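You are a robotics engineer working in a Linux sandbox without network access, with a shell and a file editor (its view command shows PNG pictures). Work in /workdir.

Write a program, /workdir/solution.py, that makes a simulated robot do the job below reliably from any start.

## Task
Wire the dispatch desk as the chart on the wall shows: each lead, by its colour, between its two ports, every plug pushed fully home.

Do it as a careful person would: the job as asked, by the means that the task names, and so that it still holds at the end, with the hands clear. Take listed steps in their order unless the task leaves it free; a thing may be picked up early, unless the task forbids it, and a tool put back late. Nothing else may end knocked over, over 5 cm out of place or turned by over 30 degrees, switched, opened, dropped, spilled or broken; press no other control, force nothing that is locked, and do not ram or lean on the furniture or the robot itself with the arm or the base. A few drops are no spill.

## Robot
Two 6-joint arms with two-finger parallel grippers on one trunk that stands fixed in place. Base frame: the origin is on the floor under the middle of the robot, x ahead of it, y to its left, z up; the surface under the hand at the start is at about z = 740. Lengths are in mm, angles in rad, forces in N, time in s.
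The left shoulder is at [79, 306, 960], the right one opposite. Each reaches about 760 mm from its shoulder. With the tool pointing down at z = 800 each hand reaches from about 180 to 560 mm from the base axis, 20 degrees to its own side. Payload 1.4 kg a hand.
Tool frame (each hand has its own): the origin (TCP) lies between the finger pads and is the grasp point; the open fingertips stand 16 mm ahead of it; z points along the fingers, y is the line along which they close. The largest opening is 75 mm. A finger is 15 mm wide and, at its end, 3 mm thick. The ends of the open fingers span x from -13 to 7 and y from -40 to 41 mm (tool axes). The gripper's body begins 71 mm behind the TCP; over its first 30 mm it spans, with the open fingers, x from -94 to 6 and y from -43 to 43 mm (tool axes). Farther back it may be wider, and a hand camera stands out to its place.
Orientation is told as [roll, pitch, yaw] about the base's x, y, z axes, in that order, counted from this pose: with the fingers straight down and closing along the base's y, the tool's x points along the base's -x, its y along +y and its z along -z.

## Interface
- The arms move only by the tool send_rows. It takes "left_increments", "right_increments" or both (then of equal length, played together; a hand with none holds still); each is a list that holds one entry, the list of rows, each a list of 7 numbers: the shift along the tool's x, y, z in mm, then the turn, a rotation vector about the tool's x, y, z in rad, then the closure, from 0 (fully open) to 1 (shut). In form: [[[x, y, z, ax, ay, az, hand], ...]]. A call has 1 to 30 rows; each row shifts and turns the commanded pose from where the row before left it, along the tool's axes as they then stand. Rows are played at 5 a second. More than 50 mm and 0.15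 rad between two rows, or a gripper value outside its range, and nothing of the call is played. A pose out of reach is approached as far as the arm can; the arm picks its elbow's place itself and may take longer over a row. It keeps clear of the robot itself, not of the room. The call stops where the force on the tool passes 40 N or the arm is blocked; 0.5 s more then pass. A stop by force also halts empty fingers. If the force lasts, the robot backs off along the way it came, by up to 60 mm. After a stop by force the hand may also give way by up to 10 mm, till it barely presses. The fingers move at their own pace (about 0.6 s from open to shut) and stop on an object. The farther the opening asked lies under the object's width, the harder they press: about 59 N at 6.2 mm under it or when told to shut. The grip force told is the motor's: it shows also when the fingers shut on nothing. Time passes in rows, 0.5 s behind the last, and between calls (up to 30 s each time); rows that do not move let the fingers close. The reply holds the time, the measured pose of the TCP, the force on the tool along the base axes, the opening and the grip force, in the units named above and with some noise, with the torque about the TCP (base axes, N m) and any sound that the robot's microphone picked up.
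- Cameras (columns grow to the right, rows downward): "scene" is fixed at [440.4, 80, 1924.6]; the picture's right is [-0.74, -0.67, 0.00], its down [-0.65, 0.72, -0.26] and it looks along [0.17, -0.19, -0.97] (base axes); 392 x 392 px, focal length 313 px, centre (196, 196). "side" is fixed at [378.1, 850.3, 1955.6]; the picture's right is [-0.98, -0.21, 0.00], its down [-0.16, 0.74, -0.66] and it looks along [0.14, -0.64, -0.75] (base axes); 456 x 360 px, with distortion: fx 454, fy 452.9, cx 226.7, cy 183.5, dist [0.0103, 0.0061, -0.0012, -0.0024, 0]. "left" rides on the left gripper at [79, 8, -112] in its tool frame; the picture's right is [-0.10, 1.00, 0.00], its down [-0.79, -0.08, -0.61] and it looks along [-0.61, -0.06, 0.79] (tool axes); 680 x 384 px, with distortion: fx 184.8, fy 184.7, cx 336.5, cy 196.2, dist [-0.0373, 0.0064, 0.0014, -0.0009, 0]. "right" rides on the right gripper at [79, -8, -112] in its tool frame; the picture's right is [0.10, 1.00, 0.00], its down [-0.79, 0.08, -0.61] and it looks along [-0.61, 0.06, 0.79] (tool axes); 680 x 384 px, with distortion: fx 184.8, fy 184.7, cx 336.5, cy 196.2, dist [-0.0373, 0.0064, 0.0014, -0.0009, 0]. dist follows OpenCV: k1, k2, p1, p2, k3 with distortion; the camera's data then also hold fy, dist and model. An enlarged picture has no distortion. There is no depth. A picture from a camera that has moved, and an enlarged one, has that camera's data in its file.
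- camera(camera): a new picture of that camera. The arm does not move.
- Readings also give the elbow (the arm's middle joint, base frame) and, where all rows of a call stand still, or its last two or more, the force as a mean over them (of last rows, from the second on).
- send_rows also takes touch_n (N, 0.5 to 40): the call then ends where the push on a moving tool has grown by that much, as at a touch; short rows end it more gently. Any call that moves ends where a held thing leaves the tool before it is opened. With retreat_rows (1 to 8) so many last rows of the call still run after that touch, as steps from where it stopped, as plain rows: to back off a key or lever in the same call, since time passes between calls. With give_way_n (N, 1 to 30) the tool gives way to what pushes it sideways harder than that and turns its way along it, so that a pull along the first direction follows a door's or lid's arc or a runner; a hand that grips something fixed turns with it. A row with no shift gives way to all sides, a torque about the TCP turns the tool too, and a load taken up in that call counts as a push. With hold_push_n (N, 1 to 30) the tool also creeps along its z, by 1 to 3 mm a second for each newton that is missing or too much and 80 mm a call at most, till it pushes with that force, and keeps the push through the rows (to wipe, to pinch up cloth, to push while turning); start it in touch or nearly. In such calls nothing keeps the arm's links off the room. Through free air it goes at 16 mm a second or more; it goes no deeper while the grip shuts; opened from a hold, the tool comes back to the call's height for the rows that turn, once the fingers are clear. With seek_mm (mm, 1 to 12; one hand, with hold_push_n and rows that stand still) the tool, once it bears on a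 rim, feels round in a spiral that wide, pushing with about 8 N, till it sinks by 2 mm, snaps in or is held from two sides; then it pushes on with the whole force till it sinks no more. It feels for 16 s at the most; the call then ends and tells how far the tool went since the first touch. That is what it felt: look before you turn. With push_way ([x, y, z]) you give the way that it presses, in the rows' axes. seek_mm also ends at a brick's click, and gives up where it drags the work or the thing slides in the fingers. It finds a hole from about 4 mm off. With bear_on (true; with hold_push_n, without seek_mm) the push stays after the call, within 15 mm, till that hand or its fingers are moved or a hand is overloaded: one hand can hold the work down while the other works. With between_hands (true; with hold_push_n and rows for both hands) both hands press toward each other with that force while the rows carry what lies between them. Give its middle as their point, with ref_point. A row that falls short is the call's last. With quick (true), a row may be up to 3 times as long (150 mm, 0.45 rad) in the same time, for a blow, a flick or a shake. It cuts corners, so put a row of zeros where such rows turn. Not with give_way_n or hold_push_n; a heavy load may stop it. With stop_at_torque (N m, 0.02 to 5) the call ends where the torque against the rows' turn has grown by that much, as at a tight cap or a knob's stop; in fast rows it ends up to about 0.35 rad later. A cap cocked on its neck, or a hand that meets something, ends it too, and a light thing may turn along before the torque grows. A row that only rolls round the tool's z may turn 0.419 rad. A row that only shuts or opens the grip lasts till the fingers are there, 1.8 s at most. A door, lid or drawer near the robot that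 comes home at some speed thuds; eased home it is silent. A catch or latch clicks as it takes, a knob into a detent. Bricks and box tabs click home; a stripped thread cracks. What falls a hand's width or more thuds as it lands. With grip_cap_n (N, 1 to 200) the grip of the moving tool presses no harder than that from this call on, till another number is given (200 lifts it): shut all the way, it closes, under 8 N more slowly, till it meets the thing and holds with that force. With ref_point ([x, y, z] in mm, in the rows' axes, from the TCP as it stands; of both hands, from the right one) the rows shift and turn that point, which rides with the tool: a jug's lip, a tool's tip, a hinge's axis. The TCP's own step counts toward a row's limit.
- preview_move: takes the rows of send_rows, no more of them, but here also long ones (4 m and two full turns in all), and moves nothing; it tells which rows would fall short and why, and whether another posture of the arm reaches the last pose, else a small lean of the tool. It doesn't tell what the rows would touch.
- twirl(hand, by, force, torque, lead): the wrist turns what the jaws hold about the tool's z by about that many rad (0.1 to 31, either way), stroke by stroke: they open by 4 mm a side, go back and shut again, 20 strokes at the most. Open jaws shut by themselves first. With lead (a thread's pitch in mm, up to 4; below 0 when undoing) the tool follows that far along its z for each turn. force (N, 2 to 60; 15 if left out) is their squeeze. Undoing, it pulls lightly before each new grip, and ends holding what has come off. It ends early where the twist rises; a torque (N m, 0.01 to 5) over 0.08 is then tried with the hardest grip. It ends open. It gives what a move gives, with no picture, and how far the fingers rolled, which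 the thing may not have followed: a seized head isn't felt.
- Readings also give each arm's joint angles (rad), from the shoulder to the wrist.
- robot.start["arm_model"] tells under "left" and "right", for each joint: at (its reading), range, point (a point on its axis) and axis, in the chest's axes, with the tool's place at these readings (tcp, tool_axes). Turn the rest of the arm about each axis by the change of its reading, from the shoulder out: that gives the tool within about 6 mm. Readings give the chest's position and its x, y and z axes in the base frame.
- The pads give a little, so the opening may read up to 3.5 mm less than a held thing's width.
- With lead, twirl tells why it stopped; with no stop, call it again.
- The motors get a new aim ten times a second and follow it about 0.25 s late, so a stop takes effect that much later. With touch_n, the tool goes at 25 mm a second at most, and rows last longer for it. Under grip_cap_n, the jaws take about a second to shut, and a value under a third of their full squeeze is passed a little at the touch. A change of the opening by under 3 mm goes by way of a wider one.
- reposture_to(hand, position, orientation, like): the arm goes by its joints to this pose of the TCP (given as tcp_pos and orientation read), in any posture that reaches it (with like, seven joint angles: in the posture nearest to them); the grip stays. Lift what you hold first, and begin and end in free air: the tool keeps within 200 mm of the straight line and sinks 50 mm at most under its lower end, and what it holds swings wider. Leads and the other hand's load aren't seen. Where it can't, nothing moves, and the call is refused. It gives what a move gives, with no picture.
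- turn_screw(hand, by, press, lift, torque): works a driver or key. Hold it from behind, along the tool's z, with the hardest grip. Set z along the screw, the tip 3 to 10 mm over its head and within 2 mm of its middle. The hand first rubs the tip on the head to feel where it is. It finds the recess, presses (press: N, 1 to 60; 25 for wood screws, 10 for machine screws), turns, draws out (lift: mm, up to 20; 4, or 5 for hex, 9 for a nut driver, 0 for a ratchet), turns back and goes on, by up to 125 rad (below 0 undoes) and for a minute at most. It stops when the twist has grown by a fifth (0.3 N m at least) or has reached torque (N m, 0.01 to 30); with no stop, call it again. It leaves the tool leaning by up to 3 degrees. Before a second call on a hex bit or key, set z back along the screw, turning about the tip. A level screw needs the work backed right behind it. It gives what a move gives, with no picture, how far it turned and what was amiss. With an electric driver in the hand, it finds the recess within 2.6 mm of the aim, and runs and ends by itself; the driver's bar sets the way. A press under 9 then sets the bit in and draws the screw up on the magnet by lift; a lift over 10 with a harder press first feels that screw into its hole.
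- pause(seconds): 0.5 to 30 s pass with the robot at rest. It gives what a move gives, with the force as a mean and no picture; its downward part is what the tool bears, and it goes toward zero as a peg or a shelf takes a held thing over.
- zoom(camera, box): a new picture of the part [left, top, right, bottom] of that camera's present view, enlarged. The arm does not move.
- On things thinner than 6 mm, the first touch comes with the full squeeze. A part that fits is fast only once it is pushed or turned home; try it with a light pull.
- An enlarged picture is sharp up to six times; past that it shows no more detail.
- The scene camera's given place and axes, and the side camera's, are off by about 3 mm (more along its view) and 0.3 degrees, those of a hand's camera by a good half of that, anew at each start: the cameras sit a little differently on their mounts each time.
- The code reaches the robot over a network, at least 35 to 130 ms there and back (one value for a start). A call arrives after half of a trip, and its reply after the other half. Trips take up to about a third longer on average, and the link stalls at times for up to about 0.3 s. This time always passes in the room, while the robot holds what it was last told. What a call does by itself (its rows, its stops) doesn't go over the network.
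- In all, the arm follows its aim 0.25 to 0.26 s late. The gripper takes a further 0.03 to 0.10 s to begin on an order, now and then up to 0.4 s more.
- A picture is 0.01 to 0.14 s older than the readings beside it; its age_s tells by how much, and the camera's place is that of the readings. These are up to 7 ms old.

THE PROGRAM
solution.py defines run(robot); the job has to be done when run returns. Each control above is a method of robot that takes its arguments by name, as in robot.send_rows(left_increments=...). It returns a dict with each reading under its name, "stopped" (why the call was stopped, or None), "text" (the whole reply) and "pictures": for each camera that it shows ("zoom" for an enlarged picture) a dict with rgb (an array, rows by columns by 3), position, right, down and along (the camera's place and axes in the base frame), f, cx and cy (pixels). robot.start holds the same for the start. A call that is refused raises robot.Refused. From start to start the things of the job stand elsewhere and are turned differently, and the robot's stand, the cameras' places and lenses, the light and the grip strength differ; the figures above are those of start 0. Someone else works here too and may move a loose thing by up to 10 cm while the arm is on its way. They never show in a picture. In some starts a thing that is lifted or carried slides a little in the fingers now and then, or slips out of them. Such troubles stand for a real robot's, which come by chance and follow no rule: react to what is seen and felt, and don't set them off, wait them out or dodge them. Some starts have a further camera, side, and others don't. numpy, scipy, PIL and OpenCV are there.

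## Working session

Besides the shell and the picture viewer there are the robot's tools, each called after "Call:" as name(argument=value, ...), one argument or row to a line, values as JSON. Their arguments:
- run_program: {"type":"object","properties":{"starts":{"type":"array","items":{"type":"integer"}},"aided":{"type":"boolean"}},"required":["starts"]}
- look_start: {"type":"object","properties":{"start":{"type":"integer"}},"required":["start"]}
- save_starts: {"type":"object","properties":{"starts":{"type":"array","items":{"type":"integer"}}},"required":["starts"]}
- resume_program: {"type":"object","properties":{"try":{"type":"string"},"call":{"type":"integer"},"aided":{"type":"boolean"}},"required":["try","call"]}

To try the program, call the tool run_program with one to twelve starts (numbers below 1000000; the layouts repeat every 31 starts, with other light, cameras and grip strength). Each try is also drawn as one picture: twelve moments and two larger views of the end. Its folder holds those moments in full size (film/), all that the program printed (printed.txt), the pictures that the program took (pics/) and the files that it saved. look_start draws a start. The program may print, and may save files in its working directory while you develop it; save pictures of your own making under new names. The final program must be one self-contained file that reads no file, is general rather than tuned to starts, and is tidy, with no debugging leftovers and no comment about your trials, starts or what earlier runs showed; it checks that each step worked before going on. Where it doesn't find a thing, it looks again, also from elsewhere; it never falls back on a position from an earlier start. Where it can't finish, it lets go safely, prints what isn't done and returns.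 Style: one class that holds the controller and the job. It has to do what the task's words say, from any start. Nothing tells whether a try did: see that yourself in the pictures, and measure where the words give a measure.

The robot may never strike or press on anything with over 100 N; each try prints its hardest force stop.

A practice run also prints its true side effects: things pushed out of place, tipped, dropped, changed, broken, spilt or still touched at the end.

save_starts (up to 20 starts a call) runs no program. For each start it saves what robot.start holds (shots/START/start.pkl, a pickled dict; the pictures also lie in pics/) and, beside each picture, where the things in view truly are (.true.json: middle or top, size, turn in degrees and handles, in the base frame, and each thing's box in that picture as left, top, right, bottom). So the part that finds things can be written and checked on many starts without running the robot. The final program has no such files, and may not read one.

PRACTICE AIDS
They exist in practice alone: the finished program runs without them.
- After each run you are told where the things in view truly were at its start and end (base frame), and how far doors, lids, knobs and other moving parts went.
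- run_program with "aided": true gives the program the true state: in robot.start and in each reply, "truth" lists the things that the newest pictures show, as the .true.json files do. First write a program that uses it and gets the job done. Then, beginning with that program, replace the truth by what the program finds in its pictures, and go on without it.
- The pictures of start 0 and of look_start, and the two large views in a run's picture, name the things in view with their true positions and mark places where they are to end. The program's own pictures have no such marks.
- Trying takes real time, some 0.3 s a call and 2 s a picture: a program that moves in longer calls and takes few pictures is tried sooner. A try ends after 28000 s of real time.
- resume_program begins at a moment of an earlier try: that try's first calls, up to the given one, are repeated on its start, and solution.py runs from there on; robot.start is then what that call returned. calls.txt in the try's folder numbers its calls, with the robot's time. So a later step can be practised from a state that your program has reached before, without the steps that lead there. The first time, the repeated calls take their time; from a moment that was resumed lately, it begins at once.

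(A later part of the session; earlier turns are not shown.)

View /workdir/view/a.png

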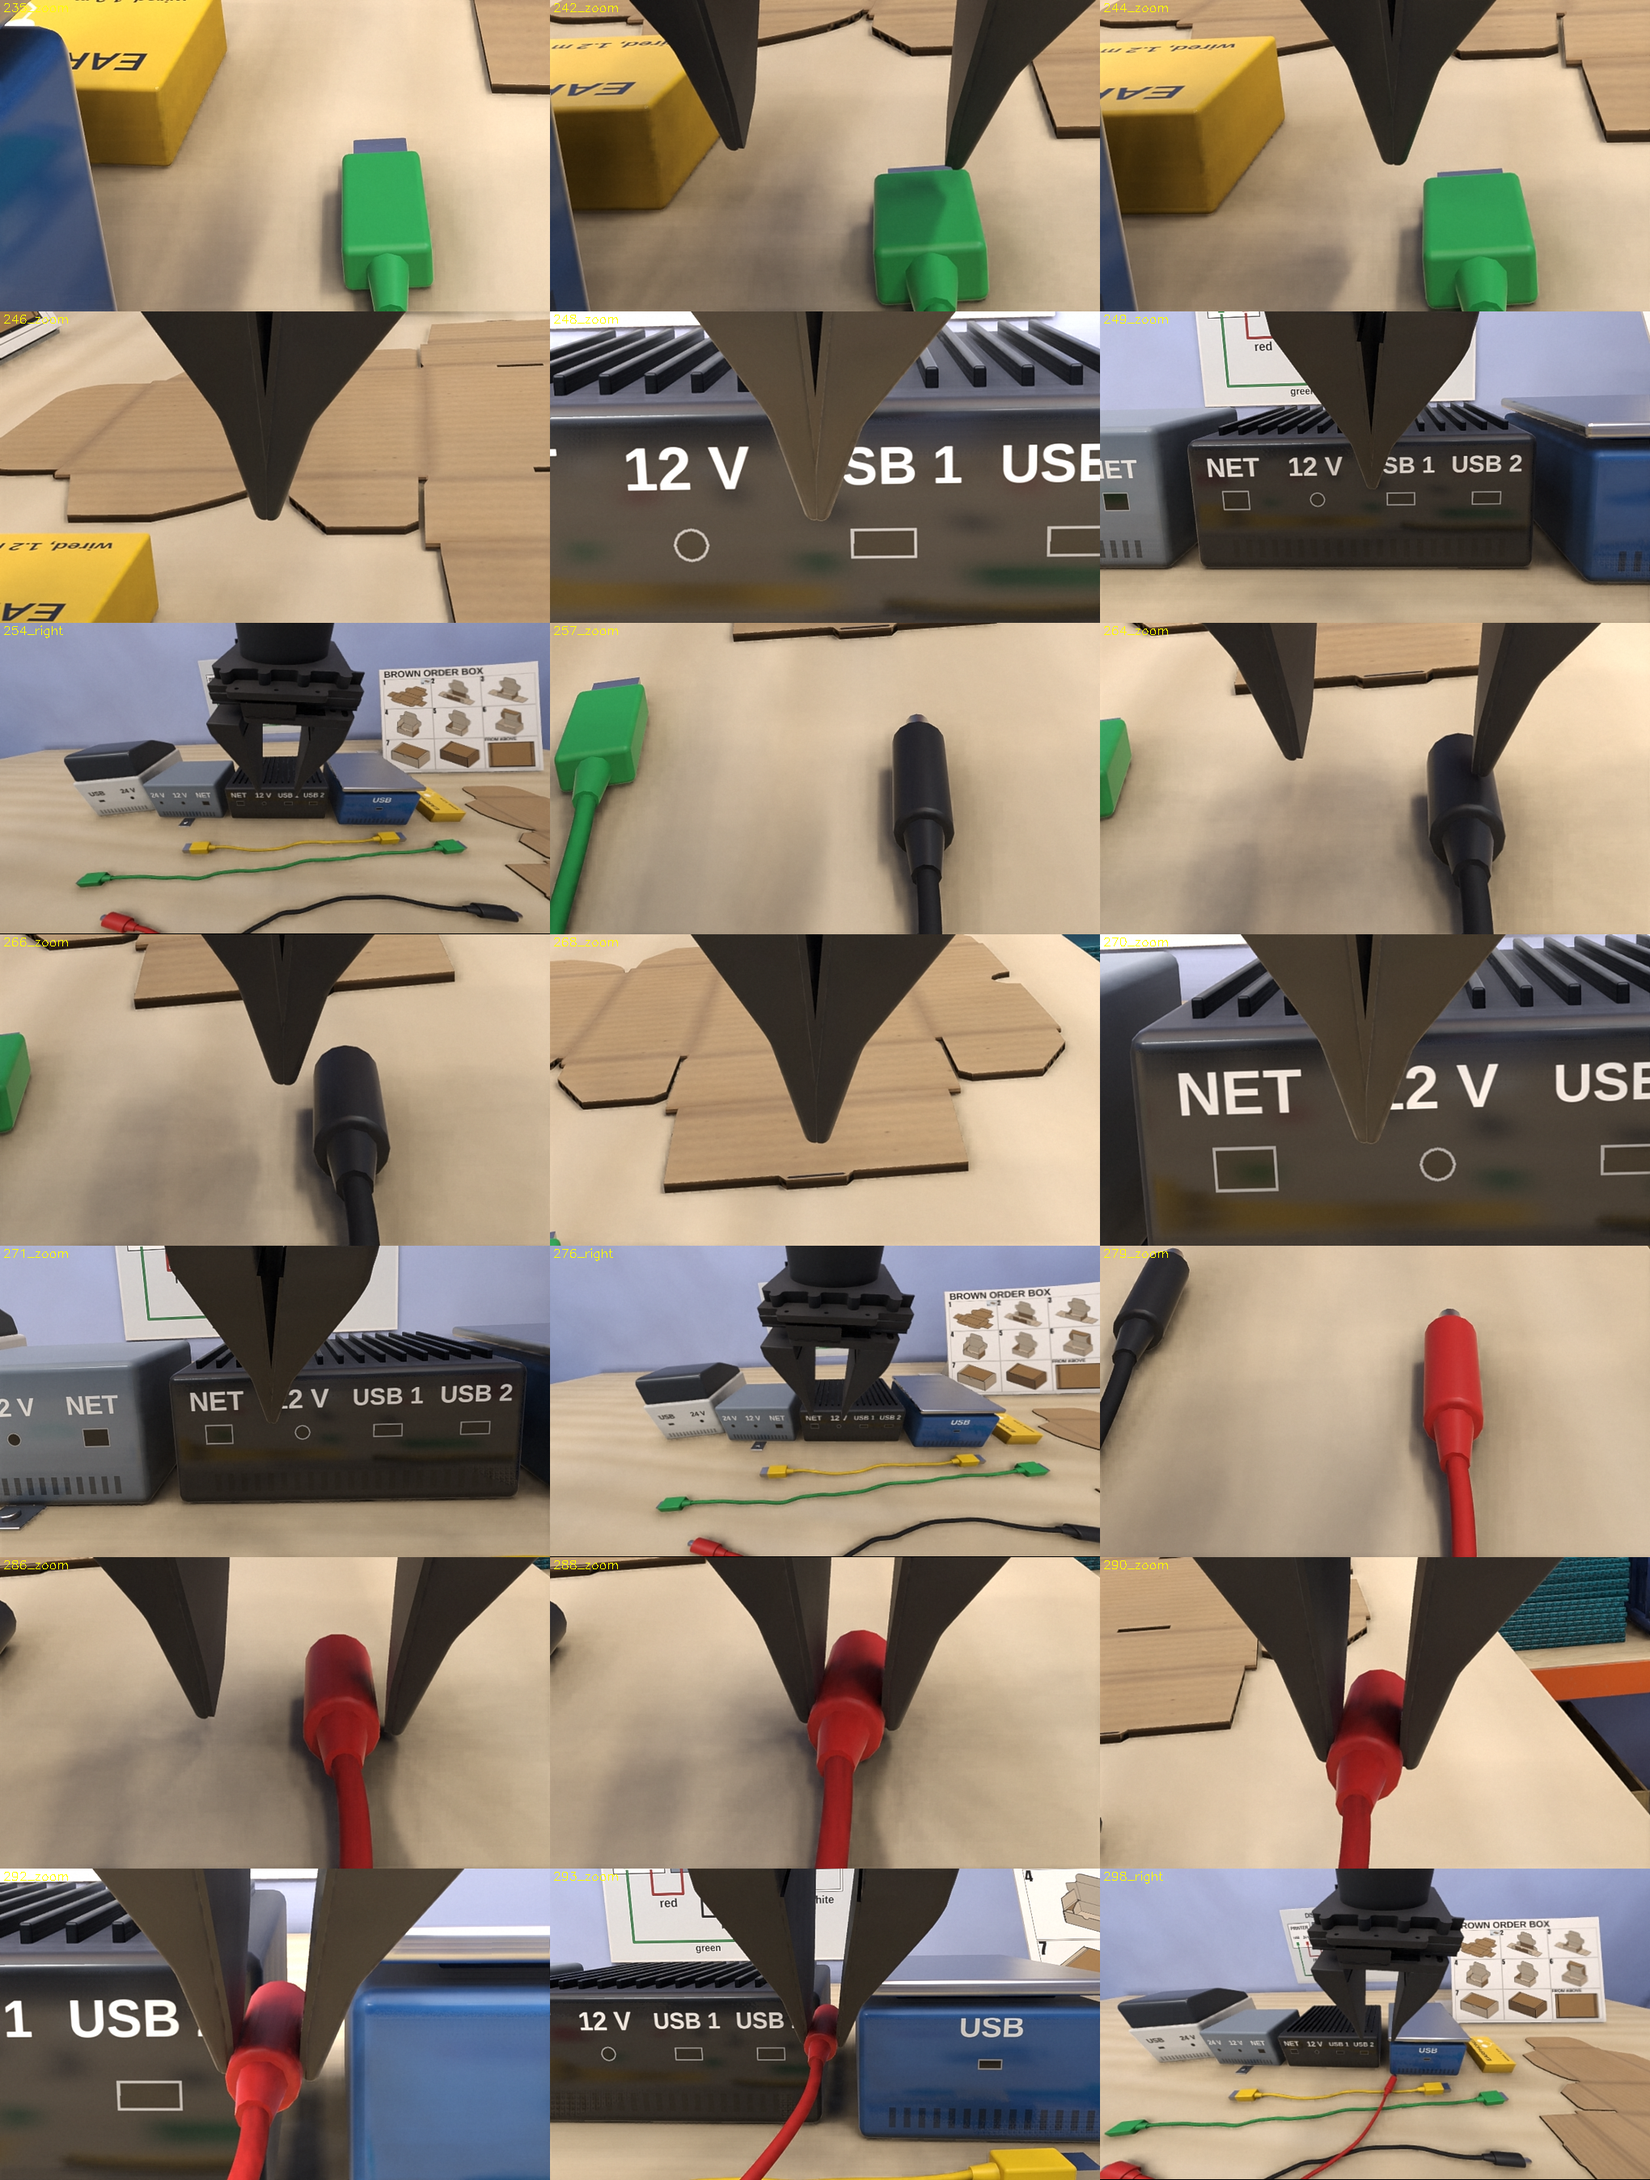

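```bash
cd /workdir && wc -l src/* dev/* tools/* && cat src/a_geom.py src/b_faces.py
```

```text
     128 src/a_geom.py
     181 src/b_faces.py
      75 src/c_arm.py
     204 src/m_core.py
      44 dev/exp1.py
      14 dev/exp_common.py
      70 dev/fit.pkl
      71 dev/lib0.py
     193 dev/obs.pkl
      86 dev/stiff.pkl
   16338 dev/tex.pkl
      30 tools/common.py
      15 tools/mont.py
       6 tools/show.py
       9 tools/summ.py
      11 tools/t1.py
      24 tools/t10.py
       9 tools/t2.py
      65 tools/t3.py
      26 tools/t4.py
      19 tools/t5.py
      22 tools/t6.py
      23 tools/t7.py
      40 tools/t8.py
      15 tools/t9.py
   17718 total
"""Wires the dispatch desk: finds each plug, carries it to its port and pushes it home."""

from functools import lru_cache
from types import SimpleNamespace as Record

import cv2
import numpy as np
from scipy import ndimage
from scipy.spatial.transform import Rotation

DESK = 740.0
HANDS = ("left", "right")
UP = np.array([0.0, 0.0, 1.0])
TOOL_DOWN = np.diag([-1.0, 1.0, -1.0])


# ------------------------------------------------------------------------------ poses and cameras

def pose(rotation=None, place=(0, 0, 0)):
    """A rigid pose as a 4 x 4 matrix."""
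    result = np.eye(4)
    if rotation is not None:
        result[:3, :3] = rotation
    result[:3, 3] = place
    return result


def inverse(frame):
    return pose(frame[:3, :3].T, -frame[:3, :3].T @ frame[:3, 3])


def apply(frame, points):
    return np.asarray(points, float) @ frame[:3, :3].T + frame[:3, 3]


def turn(vector):
    return cv2.Rodrigues(np.asarray(vector, float))[0]


def turn_vector(rotation):
    return Rotation.from_matrix(rotation).as_rotvec()


def about(axis, degrees):
    return turn(np.eye(3)["xyz".index(axis)] * np.radians(degrees))


def wrap(degrees):
    return (degrees + 180.0) % 360.0 - 180.0


def heading(frame):
    """The direction of a frame's x axis seen from above, in degrees."""
    return np.degrees(np.arctan2(frame[1, 0], frame[0, 0]))


def flat(x, y, yaw, z=DESK):
    return pose(about("z", yaw), (x, y, z))


def shifted(frame, shift):
    return pose(frame[:3, :3], frame[:3, 3] + shift)


def nudged(frame, twist):
    """The frame shifted and turned about its own origin, both along the outer axes."""
    return pose(turn(twist[3:]) @ frame[:3, :3], frame[:3, 3] + twist[:3])


def twist_between(start, goal):
    return np.r_[goal[:3, 3] - start[:3, 3], turn_vector(goal[:3, :3] @ start[:3, :3].T)]


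def spread(millimetres, degrees):
    """Standard deviations of a twist."""
    return np.r_[np.ones(3) * millimetres, np.ones(3) * np.radians(degrees)]


def camera_pose(picture):
    axes = np.column_stack([picture["right"], picture["down"], picture["along"]])
    return pose(Rotation.from_matrix(axes).as_matrix(), picture["position"])


def project(picture, points):
    """Pixel coordinates (array indices) of points given in the camera's frame."""
    depth = np.maximum(points[..., 2], 1.0)
    x, y = points[..., 0] / depth, points[..., 1] / depth
    if "dist" in picture:
        k1, k2, p1, p2, k3 = picture["dist"]
        r2 = np.minimum(x * x + y * y, 9.0)
        gain = 1 + r2 * (k1 + r2 * (k2 + r2 * k3))
        x, y = (x * gain + 2 * p1 * x * y + p2 * (r2 + 2 * x * x),
                y * gain + p1 * (r2 + 2 * y * y) + 2 * p2 * x * y)
    return np.stack([picture["cx"] - 0.5 + picture["f"] * x,
                     picture["cy"] - 0.5 + picture.get("fy", picture["f"]) * y], -1)


def in_picture(picture, pixels, margin=1.0):
    rows, columns = picture["rgb"].shape[:2]
    return ((pixels >= margin) & (pixels <= np.array([columns, rows]) - 1 - margin)).all(-1)


def sample(image, pixels, interpolation=cv2.INTER_LINEAR):
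    """The image's values at a two-dimensional array of pixel coordinates."""
    pixels = np.clip(pixels, -9, 9999).astype(np.float32)
    return cv2.remap(image, pixels[..., 0], pixels[..., 1], interpolation,
                     borderMode=cv2.BORDER_REPLICATE)


def blur(image, sigma):
    return cv2.GaussianBlur(image, (0, 0), sigma)


def solve(residual, start, steps, rounds=6, robust=0):
    """Gauss-Newton; the first `robust` residuals count less where they are large.

    Returns the solution and its information matrix.
    """
    x = np.array(start, float)
    for _ in range(rounds):
        error = residual(x)
        slopes = np.column_stack([(residual(x + step) - error) / step.sum()
                                  for step in np.diag(steps)])
        weight = np.ones(len(error))
        weight[:robust] = 1 / (1 + (error[:robust] / 2) ** 2)
        information = slopes.T @ (weight[:, None] * slopes)
        x -= np.linalg.solve(information, slopes.T @ (weight * error))
    return x, information


# ----------------------------------------------------------------------------- the devices' fronts
# A device's frame lies on the desk under the middle of its front, with x pointing into the device.
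# A port is (label, distance to the right of the middle, kind of plug). Greys are those of the
# front, its lettering and its vents.

DEVICES = {
    "printer": Record(size=(180, 125, 136), level=38.0, vents=14, vent_from=-47.0,
                      greys=(222, 35, 150), ports=(("USB", -31.0, "usb_c"), ("24 V", 29.0, "barrel"))),
    "power": Record(size=(110, 140, 78), level=38.0, vents=16, vent_from=-52.5,
                    greys=(118, 210, 78), ports=(("24 V", -46.0, "barrel"), ("12 V", -1.0, "barrel"),
                                                 ("NET", 44.0, "net"))),
    "computer": Record(size=(150, 180, 72), level=38.0, vents=0, vent_from=0.0,
                       greys=(50, 210, 50), ports=(("NET", -65.5, "net"), ("12 V", -22.5, "barrel"),
                                                   ("USB 1", 20.5, "usb_a"), ("USB 2", 63.5, "usb_a"))),
    "scale": Record(size=(160, 126, 79), level=38.0, vents=14, vent_from=-45.0,
                    greys=(85, 210, 55), ports=(("USB", -1.0, "usb_c"),)),
}
HOLES = {"usb_a": (13.3, 5.5), "usb_c": (9.6, 3.6), "net": (12.8, 9.0), "barrel": (6.5, 6.5)}
LABEL_WIDTHS = {"USB": 27.3, "24 V": 27.7, "12 V": 27.3, "NET": 27.2, "USB 1": 33.9, "USB 2": 33.7}
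LABEL_RISE, VENT_DROP, VENT_PITCH = 17.8, 27.0, 7.0
GLYPHS = {  # the advance and the outlines of each letter, in hundredths of the type size
    " ": (27.8,),
    "U": (72.2, "66,67 53,67 53,21 47,12 41,9 30,10 24,16 22,24 22,67 9,67 9,19 12,11 18,4 33,-1 "
                "45,0 56,4 62,10 67,23"),
    "S": (66.7, "20,66 13,62 8,56 7,47 9,40 18,33 43,26 48,21 48,16 44,11 38,9 24,10 15,18 5,17 "
                "5,13 12,4 20,1 38,-1 49,2 54,5 60,12 61,22 58,29 49,36 24,43 21,46 20,51 25,57 "
                "36,58 43,55 47,50 58,51 58,56 53,63 46,66 32,68"),
    "B": (72.2, "6,67 6,0 44,0 52,2 59,6 64,16 64,25 59,31 52,36 60,44 61,53 58,60 53,64 45,67",
          "19,30 46,29 51,24 51,17 48,12 42,10 19,10", "19,56 41,56 46,53 47,46 45,42 40,40 19,40"),
    "N": (72.2, "5,68 5,0 17,0 17,51 46,0 63,0 63,68 51,68 51,17 22,68"),
    "E": (66.7, "5,68 5,0 61,0 61,10 19,10 19,29 56,29 56,40 19,40 19,58 59,58 59,68"),
    "T": (61.1, "1,68 1,57 23,57 23,0 37,0 37,57 59,57 59,68"),
    "V": (66.7, "-1,67 24,0 38,0 62,67 48,67 31,14 14,67"),
    "1": (55.6, "23,67 7,56 7,46 23,55 23,9 6,9 6,0 52,0 52,9 37,9 37,67"),
    "2": (55.6, "14,65 6,58 4,49 16,48 20,56 29,58 34,54 36,47 31,40 7,16 3,9 3,0 50,0 50,10 "
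                "19,10 23,16 47,39 50,49 47,59 41,65 34,68 21,68"),
    "4": (55.6, "31,67 2,25 2,14 32,14 32,0 45,0 45,14 54,14 54,23 45,23 45,67", "32,53 32,23 12,23"),
}
SHEET = (-110.0, 85.0, 220, 100)  # left, top, width and height of a front's drawing


def label_outlines(text):
    """For each letter of a label its outlines in mm, the label being centred on the origin."""
    letters, pen = [], 0.0
    for letter in text:
        advance, *outlines = GLYPHS[letter]
        if outlines:
            letters.append([np.array([point.split(",") for point in outline.split()], float)
                            + (pen, -33.5) for outline in outlines])
        pen += advance
    left, right = letters[0][0][:, 0].min(), letters[-1][0][:, 0].max()
    size = LABEL_WIDTHS[text] / (right - left)
    return [[(outline - ((left + right) / 2, 0)) * size for outline in letter] for letter in letters]


def box_outline(x, z, width, height):
    return np.array([[-1, -1], [1, -1], [1, 1], [-1, 1]]) * (width / 2, height / 2) + (x, z)


@lru_cache(maxsize=None)
def front_drawing(name, density):
    """A grey drawing of a device's front, and its marks as rows (right, up, half sizes)."""
    device, fine = DEVICES[name], 12
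    ground, ink, vent = device.greys
    sheet = np.full((SHEET[3] * fine, SHEET[2] * fine), ground, np.uint8)
    marks = []

    def draw(outlines, grey):
        cv2.fillPoly(sheet, [np.int32(np.round(((outline - SHEET[:2]) * (fine, -fine) - 0.5) * 16))
                             for outline in outlines], grey, shift=4)

    def mark(outline, margin):
        low, high = outline.min(0), outline.max(0)
        marks.append([*(low + high) / 2, *((high - low) / 2 + margin)])

    angles = np.linspace(0, 2 * np.pi, 33)
    circle = np.column_stack([np.cos(angles), np.sin(angles)]) / 2
    for label, x, kind in device.ports:
        for letter in label_outlines(label):
            letter = [outline + (x, device.level + LABEL_RISE) for outline in letter]
            draw(letter, ink)
            mark(letter[0], 1.2)
        for rim, grey in ((1.3, 180), (0.0, 50)):
            size = np.add(HOLES[kind], rim)
            hole = (circle * size + (x, device.level) if kind == "barrel"
                    else box_outline(x, device.level, *size))
            draw([hole], grey)
        mark(hole, 2.2)
    for index in range(device.vents):
        slot = box_outline(device.vent_from + VENT_PITCH * index, device.level - VENT_DROP, 3.1, 10.1)
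        draw([slot], vent)
        mark(slot, 2.0)
    size = (round(SHEET[2] * density), round(SHEET[3] * density))
    return cv2.resize(sheet.astype(np.float32), size, interpolation=cv2.INTER_AREA), np.array(marks)


def on_front(right, up):
    """Points of a front in the device's frame."""
    return np.stack([np.zeros_like(right), -right, up], -1)


def front_view(picture, device_in_camera, density, margin=0):
    """The picture laid flat on a device's front, to match its drawing, and where that is valid."""
    right, up = np.meshgrid(
        SHEET[0] - margin + (np.arange(round((SHEET[2] + 2 * margin) * density)) + 0.5) / density,
        SHEET[1] + margin - (np.arange(round((SHEET[3] + 2 * margin) * density)) + 0.5) / density)
    pixels = project(picture, apply(device_in_camera, on_front(right, up)))
    grey = picture["rgb"].astype(np.float32).mean(2)
    return sample(grey, pixels, cv2.INTER_CUBIC), in_picture(picture, pixels)


def pixel_size(picture, device_in_camera):
    """How many mm of a front one pixel covers, across and up."""
    pixels = project(picture, apply(device_in_camera, [[0, 0, 40], [0, 1, 40], [0, 0, 41]]))
    return 1 / np.maximum(np.linalg.norm(pixels[1:] - pixels[0], axis=1), 1e-3)


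def find_front(picture, name, device_in_camera, reach):
    """Searches for a front within `reach` mm of a guess; returns a score and a better guess."""
    density = 1.0
    drawing, marks = front_drawing(name, density)
    low = ((marks[:, :2] - marks[:, 2:]).min(0) - 3 - SHEET[:2]) * (1, -1)
    high = ((marks[:, :2] + marks[:, 2:]).max(0) + 2 - SHEET[:2]) * (1, -1)
    left, right, top, bottom = int(low[0]), int(high[0]), int(high[1]), int(low[1])

    def detail(image):
        return np.tanh((blur(image, 1.0) - blur(image, 3.0)) / 8)

    wanted = detail(drawing)[top:bottom, left:right]
    best = (-1.0, device_in_camera)
    middle = pose(None, (0, 0, 38))
    for roll in (-6, -4, -2, 0, 2, 4, 6):
        for distance in (0.92, 0.96, 1.0, 1.04, 1.08):
            guess = device_in_camera @ middle @ pose(about("x", roll))
            guess = pose(guess[:3, :3], guess[:3, 3] * distance) @ inverse(middle)
            seen = detail(front_view(picture, guess, density, reach)[0])
            scores = cv2.matchTemplate(seen[top:bottom + 2 * reach, left:right + 2 * reach], wanted,
                                       cv2.TM_CCOEFF_NORMED)
            _, score, _, (column, row) = cv2.minMaxLoc(scores)
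            if score > best[0]:
                best = (score, guess @ pose(None, (0, reach - column, reach - row)))
    return best


def peak_offset(before, at, after):
    return 0.5 * (before - after) / np.minimum(before - 2 * at + after, -1e-9)


def match_marks(picture, name, device_in_camera, reach=3.0):
    """Finds a front's marks near where a pose puts them.

    Returns their places in the device's frame, their pixels and the pixels' uncertainty.
    """
    coarse = pixel_size(picture, device_in_camera)
    density = 4 if coarse.min() < 0.5 else 2
    drawing, marks = front_drawing(name, density)
    seen, valid = front_view(picture, device_in_camera, density)
    soft = np.hypot(np.minimum(coarse, 3.0) * density * 0.8, 0.8)
    drawing, seen = cv2.GaussianBlur(drawing, (0, 0), soft[0], sigmaY=soft[1]), blur(seen, 0.8)
    span = int(np.ceil(reach * density))
    found = []
    for right, up, half_width, half_height in marks:
        left, stop = np.int32((right - SHEET[0] + np.array([-1, 1]) * half_width) * density + 0.5)
        top, bottom = np.int32((SHEET[1] - up + np.array([-1, 1]) * half_height) * density + 0.5)
        if not valid[top:bottom, left:stop].all():
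            continue
        patch = drawing[top:bottom, left:stop]
        window = seen[top - span:bottom + span, left - span:stop + span]
        scores = cv2.matchTemplate(window, patch, cv2.TM_CCOEFF_NORMED)
        _, score, _, (column, row) = cv2.minMaxLoc(scores)
        contrast = window[row:row + patch.shape[0], column:column + patch.shape[1]].std() / patch.std()
        if score > 0.85 and contrast > 0.25 and 0 < column < 2 * span and 0 < row < 2 * span:
            across = column - span + peak_offset(*scores[row, column - 1:column + 2])
            down = row - span + peak_offset(*scores[row - 1:row + 2, column])
            found.append([right, up, right + across / density, up - down / density, score])
    found = np.reshape(found, (-1, 5))
    pixels = project(picture, apply(device_in_camera, on_front(found[:, 2], found[:, 3])))
    doubt = np.hypot(0.15, 0.07 / coarse.mean()) * (1 + 12 * (1 - found[:, 4]))
    return on_front(found[:, 0], found[:, 1]), pixels, doubt
```

```bash
cd /workdir && cat src/c_arm.py src/m_core.py dev/exp_common.py dev/exp1.py
```

```text
# ---------------------------------------------------------------------------------------- the arm
# Joint angles here: base yaw, three pitches counted from straight up, wrist yaw, wrist roll.

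STIFFNESS = np.array([80.0, 80.0, 80.0, 10.0, 10.0, 10.0]) * 1000  # N mm per rad
FRICTION = np.array([4.0, 8.0, 8.0, 7.0, 7.0, 6.0]) / 1000  # rad that a joint trails its aim
MID_POSTURE = np.array([0.0, 0.5, 1.7, 0.4, 0.0, 0.0])


def build_arm(model, chest):
    """Link lengths and joint limits from the robot's description of an arm."""
    joints = [0, 1, 3, 4, 5, 6]
    points, axes = np.array(model["point"])[joints] + chest, np.array(model["axis"])[joints]
    tool = pose(Rotation.from_matrix(np.array(model["tool_axes"]).T).as_matrix(),
                np.add(model["tcp"], chest))
    wrist = points[5] + axes[5] * ((points[4] - points[5]) @ axes[5])
    base = np.r_[points[0, :2], points[1, 2]]
    chain = np.array([base, points[1], points[2], points[3], wrist])
    arm = Record(base=base, links=np.linalg.norm(np.diff(chain, axis=0), axis=1),
                 wrist=apply(inverse(tool), wrist))
    angles = joint_angles(arm, tool)
    signs = np.sign((arm_chain(arm, angles)[1] * axes).sum(1))
    room = np.array(model["range"])[joints] - np.array(model["at"])[joints, None]
    arm.limits = angles[:, None] + np.sort(room * signs[:, None], axis=1)
    return arm


def arm_chain(arm, angles):
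    """The tool's pose, the joints' axes and a point on each axis."""
    frame, place = turn(UP * angles[0]), arm.base
    axes, points = [UP], [place]
    place = place + frame[:, 0] * arm.links[0]
    for angle, length in zip(angles[1:4], arm.links[1:]):
        axes.append(frame[:, 1])
        points.append(place)
        frame = frame @ turn((0, angle, 0))
        place = place + frame[:, 2] * length
    axes.append(frame[:, 0])
    frame = frame @ turn((angles[4], 0, 0)) @ turn((0, 0, angles[5]))
    return (pose(frame, place - frame @ arm.wrist), np.array(axes + [frame[:, 2]]),
            np.array(points + [place, place]))


def joint_angles(arm, tool):
    """Inverse kinematics with the elbow up; out of reach, the elbow comes out straight."""
    wrist = apply(tool, arm.wrist) - arm.base
    yaw = np.arctan2(wrist[1], wrist[0])
    local = turn(-UP * yaw) @ tool[:3, :3]
    pitch = np.arctan2(local[0, 2], local[2, 2]) % (2 * np.pi)
    offset, upper, fore, short = arm.links
    out = np.hypot(*wrist[:2]) - offset - short * np.sin(pitch)
    up = wrist[2] - short * np.cos(pitch)
    elbow = np.arccos(np.clip((out ** 2 + up ** 2 - upper ** 2 - fore ** 2) / (2 * upper * fore), -1, 1))
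    shoulder = np.arctan2(out, up) - np.arctan2(fore * np.sin(elbow), upper + fore * np.cos(elbow))
    return np.array([yaw, shoulder, elbow, pitch - shoulder - elbow,
                     -np.arcsin(np.clip(local[1, 2], -1, 1)), np.arctan2(local[1, 0], local[1, 1])])


def joint_torques(arm, angles, force, point=(0, 0, 0)):
    """The torques (N mm) with which a point of the tool exerts a force."""
    tool, axes, points = arm_chain(arm, angles)
    return np.cross(axes, apply(tool, point) - points) @ force


def joint_errors(arm, angles, errors):
    """How far the joints stand from their readings: by offset, by gain and by sagging."""
    tool, axes, points = arm_chain(arm, angles)
    masses = ((points[1:3].mean(0), 1.2, 2), (points[2:4].mean(0), 0.9, 3), (points[4], 0.5, 4),
              (apply(tool, (-40, 0, -110)), 1.0, 6))
    load = np.zeros(6)
    for place, mass, carriers in masses:
        lever = (place - points[:carriers]) * mass * 9.81e-3
        load[:carriers] += lever[:, 0] * axes[:carriers, 1] - lever[:, 1] * axes[:carriers, 0]
    return errors[:6] + errors[6:12] * (angles - MID_POSTURE) + errors[12:18] * load


# ------------------------------------------------------------------------ the controller and the job

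ARM_DOUBT = np.radians([2.5] * 6 + [0.8] * 6 + [0.05, 0.1, 0.15, 0.3, 0.3, 0.3])
ARM_SAG = np.radians([0, 0.2, 0.25, 0.35, 0.2, 0])
MOUNT_DOUBT = spread(1.8, 0.2)
SLACK_DOUBT = spread(1.0, 0.3)
DEVICE_DOUBT = np.array([12.0, 12.0, 6.0])


class DeskWiring:
    """The controller and the job.

    One Kalman filter holds what the hand cameras tell: each arm's joint errors, each camera's
    seat on its hand, the slack left over at the present pose, and where the devices stand.
    """

    def __init__(self, robot):
        self.robot = robot
        self.readings = robot.start
        self.heard = ""
        self.state, self.doubt = np.zeros(0), np.zeros((0, 0))
        self.hands = {name: self.add_hand(name) for name in HANDS}
        self.devices = {name: self.add_unknowns(np.zeros(3), DEVICE_DOUBT) for name in DEVICES}

    # ---- the filter

    def add_unknowns(self, values, deviations):
        part = np.arange(len(values)) + len(self.state)
        self.state = np.r_[self.state, values]
        self.doubt = np.pad(self.doubt, (0, len(values)))
        self.doubt[part, part] = np.square(deviations)
        return part

    def add_hand(self, name):
        start = self.robot.start
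        hand = Record(name=name, side=1 if name == "left" else -1, lens=start["pictures"][name],
                      arm=build_arm(start["arm_model"][name], np.array(start["chest position"])),
                      errors=self.add_unknowns(np.r_[np.zeros(12), ARM_SAG], ARM_DOUBT),
                      mount=self.add_unknowns(np.zeros(6), MOUNT_DOUBT),
                      slack=self.add_unknowns(np.zeros(6), SLACK_DOUBT), closure=0.0)
        hand.aim = self.read_tool(hand)
        hand.camera = inverse(hand.aim) @ camera_pose(hand.lens)
        return hand

    def read_tool(self, hand):
        rotation = Rotation.from_euler("xyz", self.readings[f"{hand.name}_orientation"]).as_matrix()
        return pose(rotation @ TOOL_DOWN, self.readings[f"{hand.name}_tcp_pos"])

    def read_angles(self, hand):
        return joint_angles(hand.arm, self.read_tool(hand))

    def tool(self, hand, state=None):
        """Where the tool truly is."""
        state = self.state if state is None else state
        angles = self.read_angles(hand)
        angles = angles + joint_errors(hand.arm, angles, state[hand.errors])
        return nudged(arm_chain(hand.arm, angles)[0], state[hand.slack])

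    def angles_for(self, hand, tool):
        """The joint readings at which the tool truly has this pose."""
        true = joint_angles(hand.arm, nudged(tool, -self.state[hand.slack]))
        angles = true
        for _ in range(3):
            angles = true - joint_errors(hand.arm, angles, self.state[hand.errors])
        return angles

    def camera_on_tool(self, hand, state=None):
        return nudged(hand.camera, (self.state if state is None else state)[hand.mount])

    def camera(self, hand, state=None):
        return self.tool(hand, state) @ self.camera_on_tool(hand, state)

    def device(self, name, state=None):
        return flat(*(self.state if state is None else state)[self.devices[name]])

    def revised(self, parts, residual):
        """The filter's state and doubt after a measurement whose residual depends on some parts."""
        used = np.concatenate(parts)
        root = np.linalg.cholesky(self.doubt[np.ix_(used, used)])
        gain = np.linalg.solve(root, self.doubt[used]).T
        count = len(residual(self.state))
        step, information = solve(lambda x: np.r_[residual(self.state + gain @ x), x],
                                  np.zeros(len(used)), np.full(len(used), 1e-3), 3)
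        step, information = solve(lambda x: np.r_[residual(self.state + gain @ x), x],
                                  step, np.full(len(used), 1e-3), 3, count)
        shrink = np.eye(len(used)) - np.linalg.inv(information)
        return self.state + gain @ step, self.doubt - gain @ shrink @ gain.T

    def loosen(self, part, deviations):
        self.doubt[part, part] += np.square(deviations)

    def age_slack(self, hand, moved):
        """The slack known at one pose tells less the farther the hand has gone."""
        keep = np.exp(-(np.linalg.norm(moved / spread(150, 40)) + 0.01))
        self.state[hand.slack] *= keep
        self.doubt[hand.slack] *= keep
        self.doubt[:, hand.slack] *= keep
        self.loosen(hand.slack, SLACK_DOUBT * np.sqrt(1 - keep ** 2))

    # ---- pictures

    def wide_view(self, hand):
        return self.robot.camera(camera=hand.name)["pictures"][hand.name]

    def enlarged(self, name, pixel, factor):
        size = np.array(self.robot.start["pictures"][name]["rgb"].shape[1::-1])
        half = size / np.clip(factor, 1.2, 6.0) / 2
        middle = np.clip(pixel, half, size - half)
        box = [int(round(edge)) for edge in (*(middle - half), *(middle + half))]
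        return self.robot.zoom(camera=name, box=box)["pictures"]["zoom"]

    def close_view(self, hand, point, width):
        """An enlarged picture that shows about `width` mm around a point."""
        local = apply(inverse(self.camera(hand)), point)
        factor = hand.lens["rgb"].shape[1] * local[2] / (hand.lens["f"] * width)
        return self.enlarged(hand.name, project(hand.lens, local), factor)

    def track(self, hand, picture, search=None):
        """Updates the filter from the fronts in a picture; returns how many marks each showed.

        The front named in `search` is first looked for in a wide range.
        """
        def in_camera(name, state):
            return inverse(self.camera(hand, state)) @ self.device(name, state)

        def residual(state):
            from_base = inverse(self.camera(hand, state))
            return np.concatenate([
                ((project(picture, apply(from_base @ self.device(name, state), places)) - pixels)
                 / doubt[:, None]).ravel() for name, (places, pixels, doubt) in marks.items()])

        state, doubt, marks = self.state, self.doubt, {}
        for step, reach in enumerate((3.0, 3.0, 1.5) if search else (3.0, 1.5)):
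            marks = {}
            for name in [search] if search and step == 0 else DEVICES:
                guess = in_camera(name, state)
                if search and step == 0:
                    guess = find_front(picture, name, guess, 40)[1]
                elif (guess[2, 3] < 40 or inverse(guess)[0, 3] > -30
                      or pixel_size(picture, guess).max() > 2.0
                      or doubt[self.devices[name][1], self.devices[name][1]] > 50):
                    continue
                found = match_marks(picture, name, guess, reach)
                if (found[0][:, 2] > 25).sum() >= 2 or (not search and len(found[0]) >= 4):
                    marks[name] = found
            if not marks:
                return {}
            parts = [hand.errors, hand.mount, hand.slack] + [self.devices[name] for name in marks]
            state, doubt = self.revised(parts, residual)
        if np.median(np.abs(residual(state))) > 1.5:
            return {}
        self.state, self.doubt = state, doubt
        return {name: len(found[0]) for name, found in marks.items()}

    # ---- motion

    def play(self, hand, aims, **options):
        """Sends a hand through a list of commanded poses; returns whether all were played."""
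        for first in range(0, len(aims), 30):
            rows = []
            for aim in aims[first:first + 30]:
                step = inverse(hand.aim) @ aim
                rows.append([*map(float, step[:3, 3].round(4)),
                             *map(float, turn_vector(step[:3, :3]).round(7)), hand.closure])
                hand.aim = aim
            before = self.read_tool(hand)
            self.readings = self.robot.send_rows(**{f"{hand.name}_increments": [rows]}, **options)
            self.heard += self.readings["text"]
            self.age_slack(hand, twist_between(before, self.read_tool(hand)))
            if self.readings["stopped"] or "out of reach" in self.readings["text"]:
                hand.aim = self.read_tool(hand)
                return False
        return True

    def line(self, hand, start, goal, pace):
        """Commanded poses along a straight line, the wrist turning as its joints allow."""
        first, last = joint_angles(hand.arm, start), joint_angles(hand.arm, goal)
        shift = goal[:3, 3] - start[:3, 3]
        count = int(np.linalg.norm(shift) / pace) + 1
        while True:
            aims = [pose(arm_chain(hand.arm, first + (last - first) * part)[0][:3, :3],
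                         start[:3, 3] + shift * part) for part in np.arange(count + 1) / count]
            widest = max(np.linalg.norm(twist_between(*pair)[3:]) for pair in zip(aims, aims[1:]))
            if widest <= min(0.14, pace / 200):
                return aims[1:]
            count = int(count * widest / min(0.14, pace / 200)) + 1

    def move(self, hand, *goals, pace=35.0):
        """Takes the tool through true poses, by `pace` mm a row."""
        aims = [hand.aim]
        for goal in goals:
            aims += self.line(hand, aims[-1], arm_chain(hand.arm, self.angles_for(hand, goal))[0], pace)
        return self.play(hand, aims[1:] + aims[-1:])

    def play_angles(self, hand, postures, **options):
        return self.play(hand, [arm_chain(hand.arm, angles)[0] for angles in postures], **options)

    def grip(self, hand, opening, **options):
        """Sets the fingers and returns the opening that they came to."""
        hand.closure = float(np.clip(1 - opening / 75.0, 0, 1))
        self.play(hand, [hand.aim] * 3, **options)
        return self.readings[f"{hand.name}_opening"]

import pickle, time
np.set_printoptions(precision=2,suppress=True,linewidth=170)
def extra(st): return [l for l in st['text'].split('\n') if not l.startswith(('left_','right_','t:','chest','left joints','right joints'))]
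def lean_pose(P,yaw,lean): return pose(about('z',yaw)@about('y',-lean)@TOOL_DOWN,P)
def boot0(robot):
    J=DeskWiring(robot); h=J.hands['right']
    for n,v in {'scale':(507,-318.6,-1),'computer':(520,-150,0),'power':(520,20,0),'printer':(528,178,11)}.items(): J.state[J.devices[n]]=v
    J.move(J.hands['left'],lean_pose([250,480,1000],20,0))
    for n,P,yaw,lean in (('computer',[450,-150,850],0,35),('power',[440,-30,850],25,30),('scale',[420,-250,850],-35,35),('scale',[440,-340,860],10,10)):
        J.move(h,lean_pose(P,yaw,lean))
        print(n,J.track(h,J.close_view(h,apply(J.device(n),(0,0,38)),300),n),J.state[J.devices[n]])
    print(np.degrees(J.state[h.errors]),J.state[h.mount]/spread(1,1))
    return J,h
def run(robot):
    J,h=boot0(robot); rng=np.random.default_rng(0)
    base=lean_pose([450,-200,800],0,38); J.move(h,base)
    def err(goal): return twist_between(goal,J.read_tool(h))[:3]
    fk=lambda a: arm_chain(h.arm,a)[0]
    for strat in ('int','tiny','dith1','dith2','kick'):
        E=[]
        for k in range(6):
            goal=shifted(base,rng.normal(0,6,3)); J.play(h,[goal]*2); e=[err(goal)]
            a=joint_angles(h.arm,goal); bias=np.zeros(6); sg=np.array([1,1,-1,1,1,1]); kick=FRICTION*0.8
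            for it in range(5):
                d=a-J.read_angles(h)
                if strat=='int': bias+=0.8*d; J.play_angles(h,[a+bias]*2)
                elif strat=='kick':
                    J.play_angles(h,[a+np.sign(d)*kick*(np.abs(d)>0.0006)]*2+[a]*2)
                else:
                    if it: bias+=0.7*d
                    if strat=='tiny': A=[0.1,-0.1]*4
                    if strat=='dith1': A=[v*(-1)**i for i,v in enumerate(np.linspace(2.2,0.4,12))]
                    if strat=='dith2': A=np.repeat([v*(-1)**i for i,v in enumerate(np.linspace(1.7,0.3,10))],2)
                    J.play_angles(h,[a+bias+v*sg*FRICTION for v in A]+[a+bias]*2)
                e.append(err(goal))
            E.append(e)
        E=np.array(E); print(strat); print(np.sqrt((E**2).mean(0)).T); print(E[0].T)
    out=[]
    for name,c,yaw,w in (('green',[460,-406],-83,17),('black',[385,-379],-93,12),('red',[317,-337],-97,12)):
        P=flat(*c,yaw); G=lambda z:P@lean_pose([-6,0,z],0,38)
        J.grip(h,w+16)
        J.move(h,lean_pose([420,-330,850],yaw,38),G(60)); p=J.close_view(h,P[:3,3],110); out.append((name,'hover',p,J.tool(h),J.camera(h)))
        J.move(h,G(24),pace=10)
        for z in (20,17,14,11):
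            J.move(h,G(z)); print(z,J.tool(h)[:3,3],J.readings['right_wrist_force'])
        p=J.close_view(h,P[:3,3],80); out.append((name,'down',p,J.tool(h),J.camera(h)))
        print('grip',J.grip(h,0),J.readings['right_grip_force'])
        p=J.close_view(h,P[:3,3],80); out.append((name,'shut',p,J.tool(h),J.camera(h)))
        J.move(h,G(55),pace=15)
        p=J.close_view(h,apply(J.tool(h),(0,0,8)),80); out.append((name,'up',p,J.tool(h),J.camera(h)))
        y={'green':-170,'black':-128,'red':-250}[name]
        J.move(h,lean_pose([430,y,810],0,38),lean_pose([465,y,789],0,38),pace=20)
        p=J.close_view(h,apply(J.tool(h),(0,0,8)),80); out.append((name,'front',p,J.tool(h),J.camera(h)))
        p=J.close_view(h,apply(J.tool(h),(0,0,8)),200); print(J.track(h,p)); out.append((name,'front2',p,J.tool(h),J.camera(h)))
        J.play(h,[h.aim]); print(J.tool(h)[:3,3],[t for t in J.readings['truth'] if name+' plug' in t['name']])
        J.move(h,lean_pose([450,y,757],0,38),pace=10); J.grip(h,w+16); J.move(h,lean_pose([430,y,860],0,20)); J.wide_view(h)
    pickle.dump(out,open('log.pkl','wb'))
```

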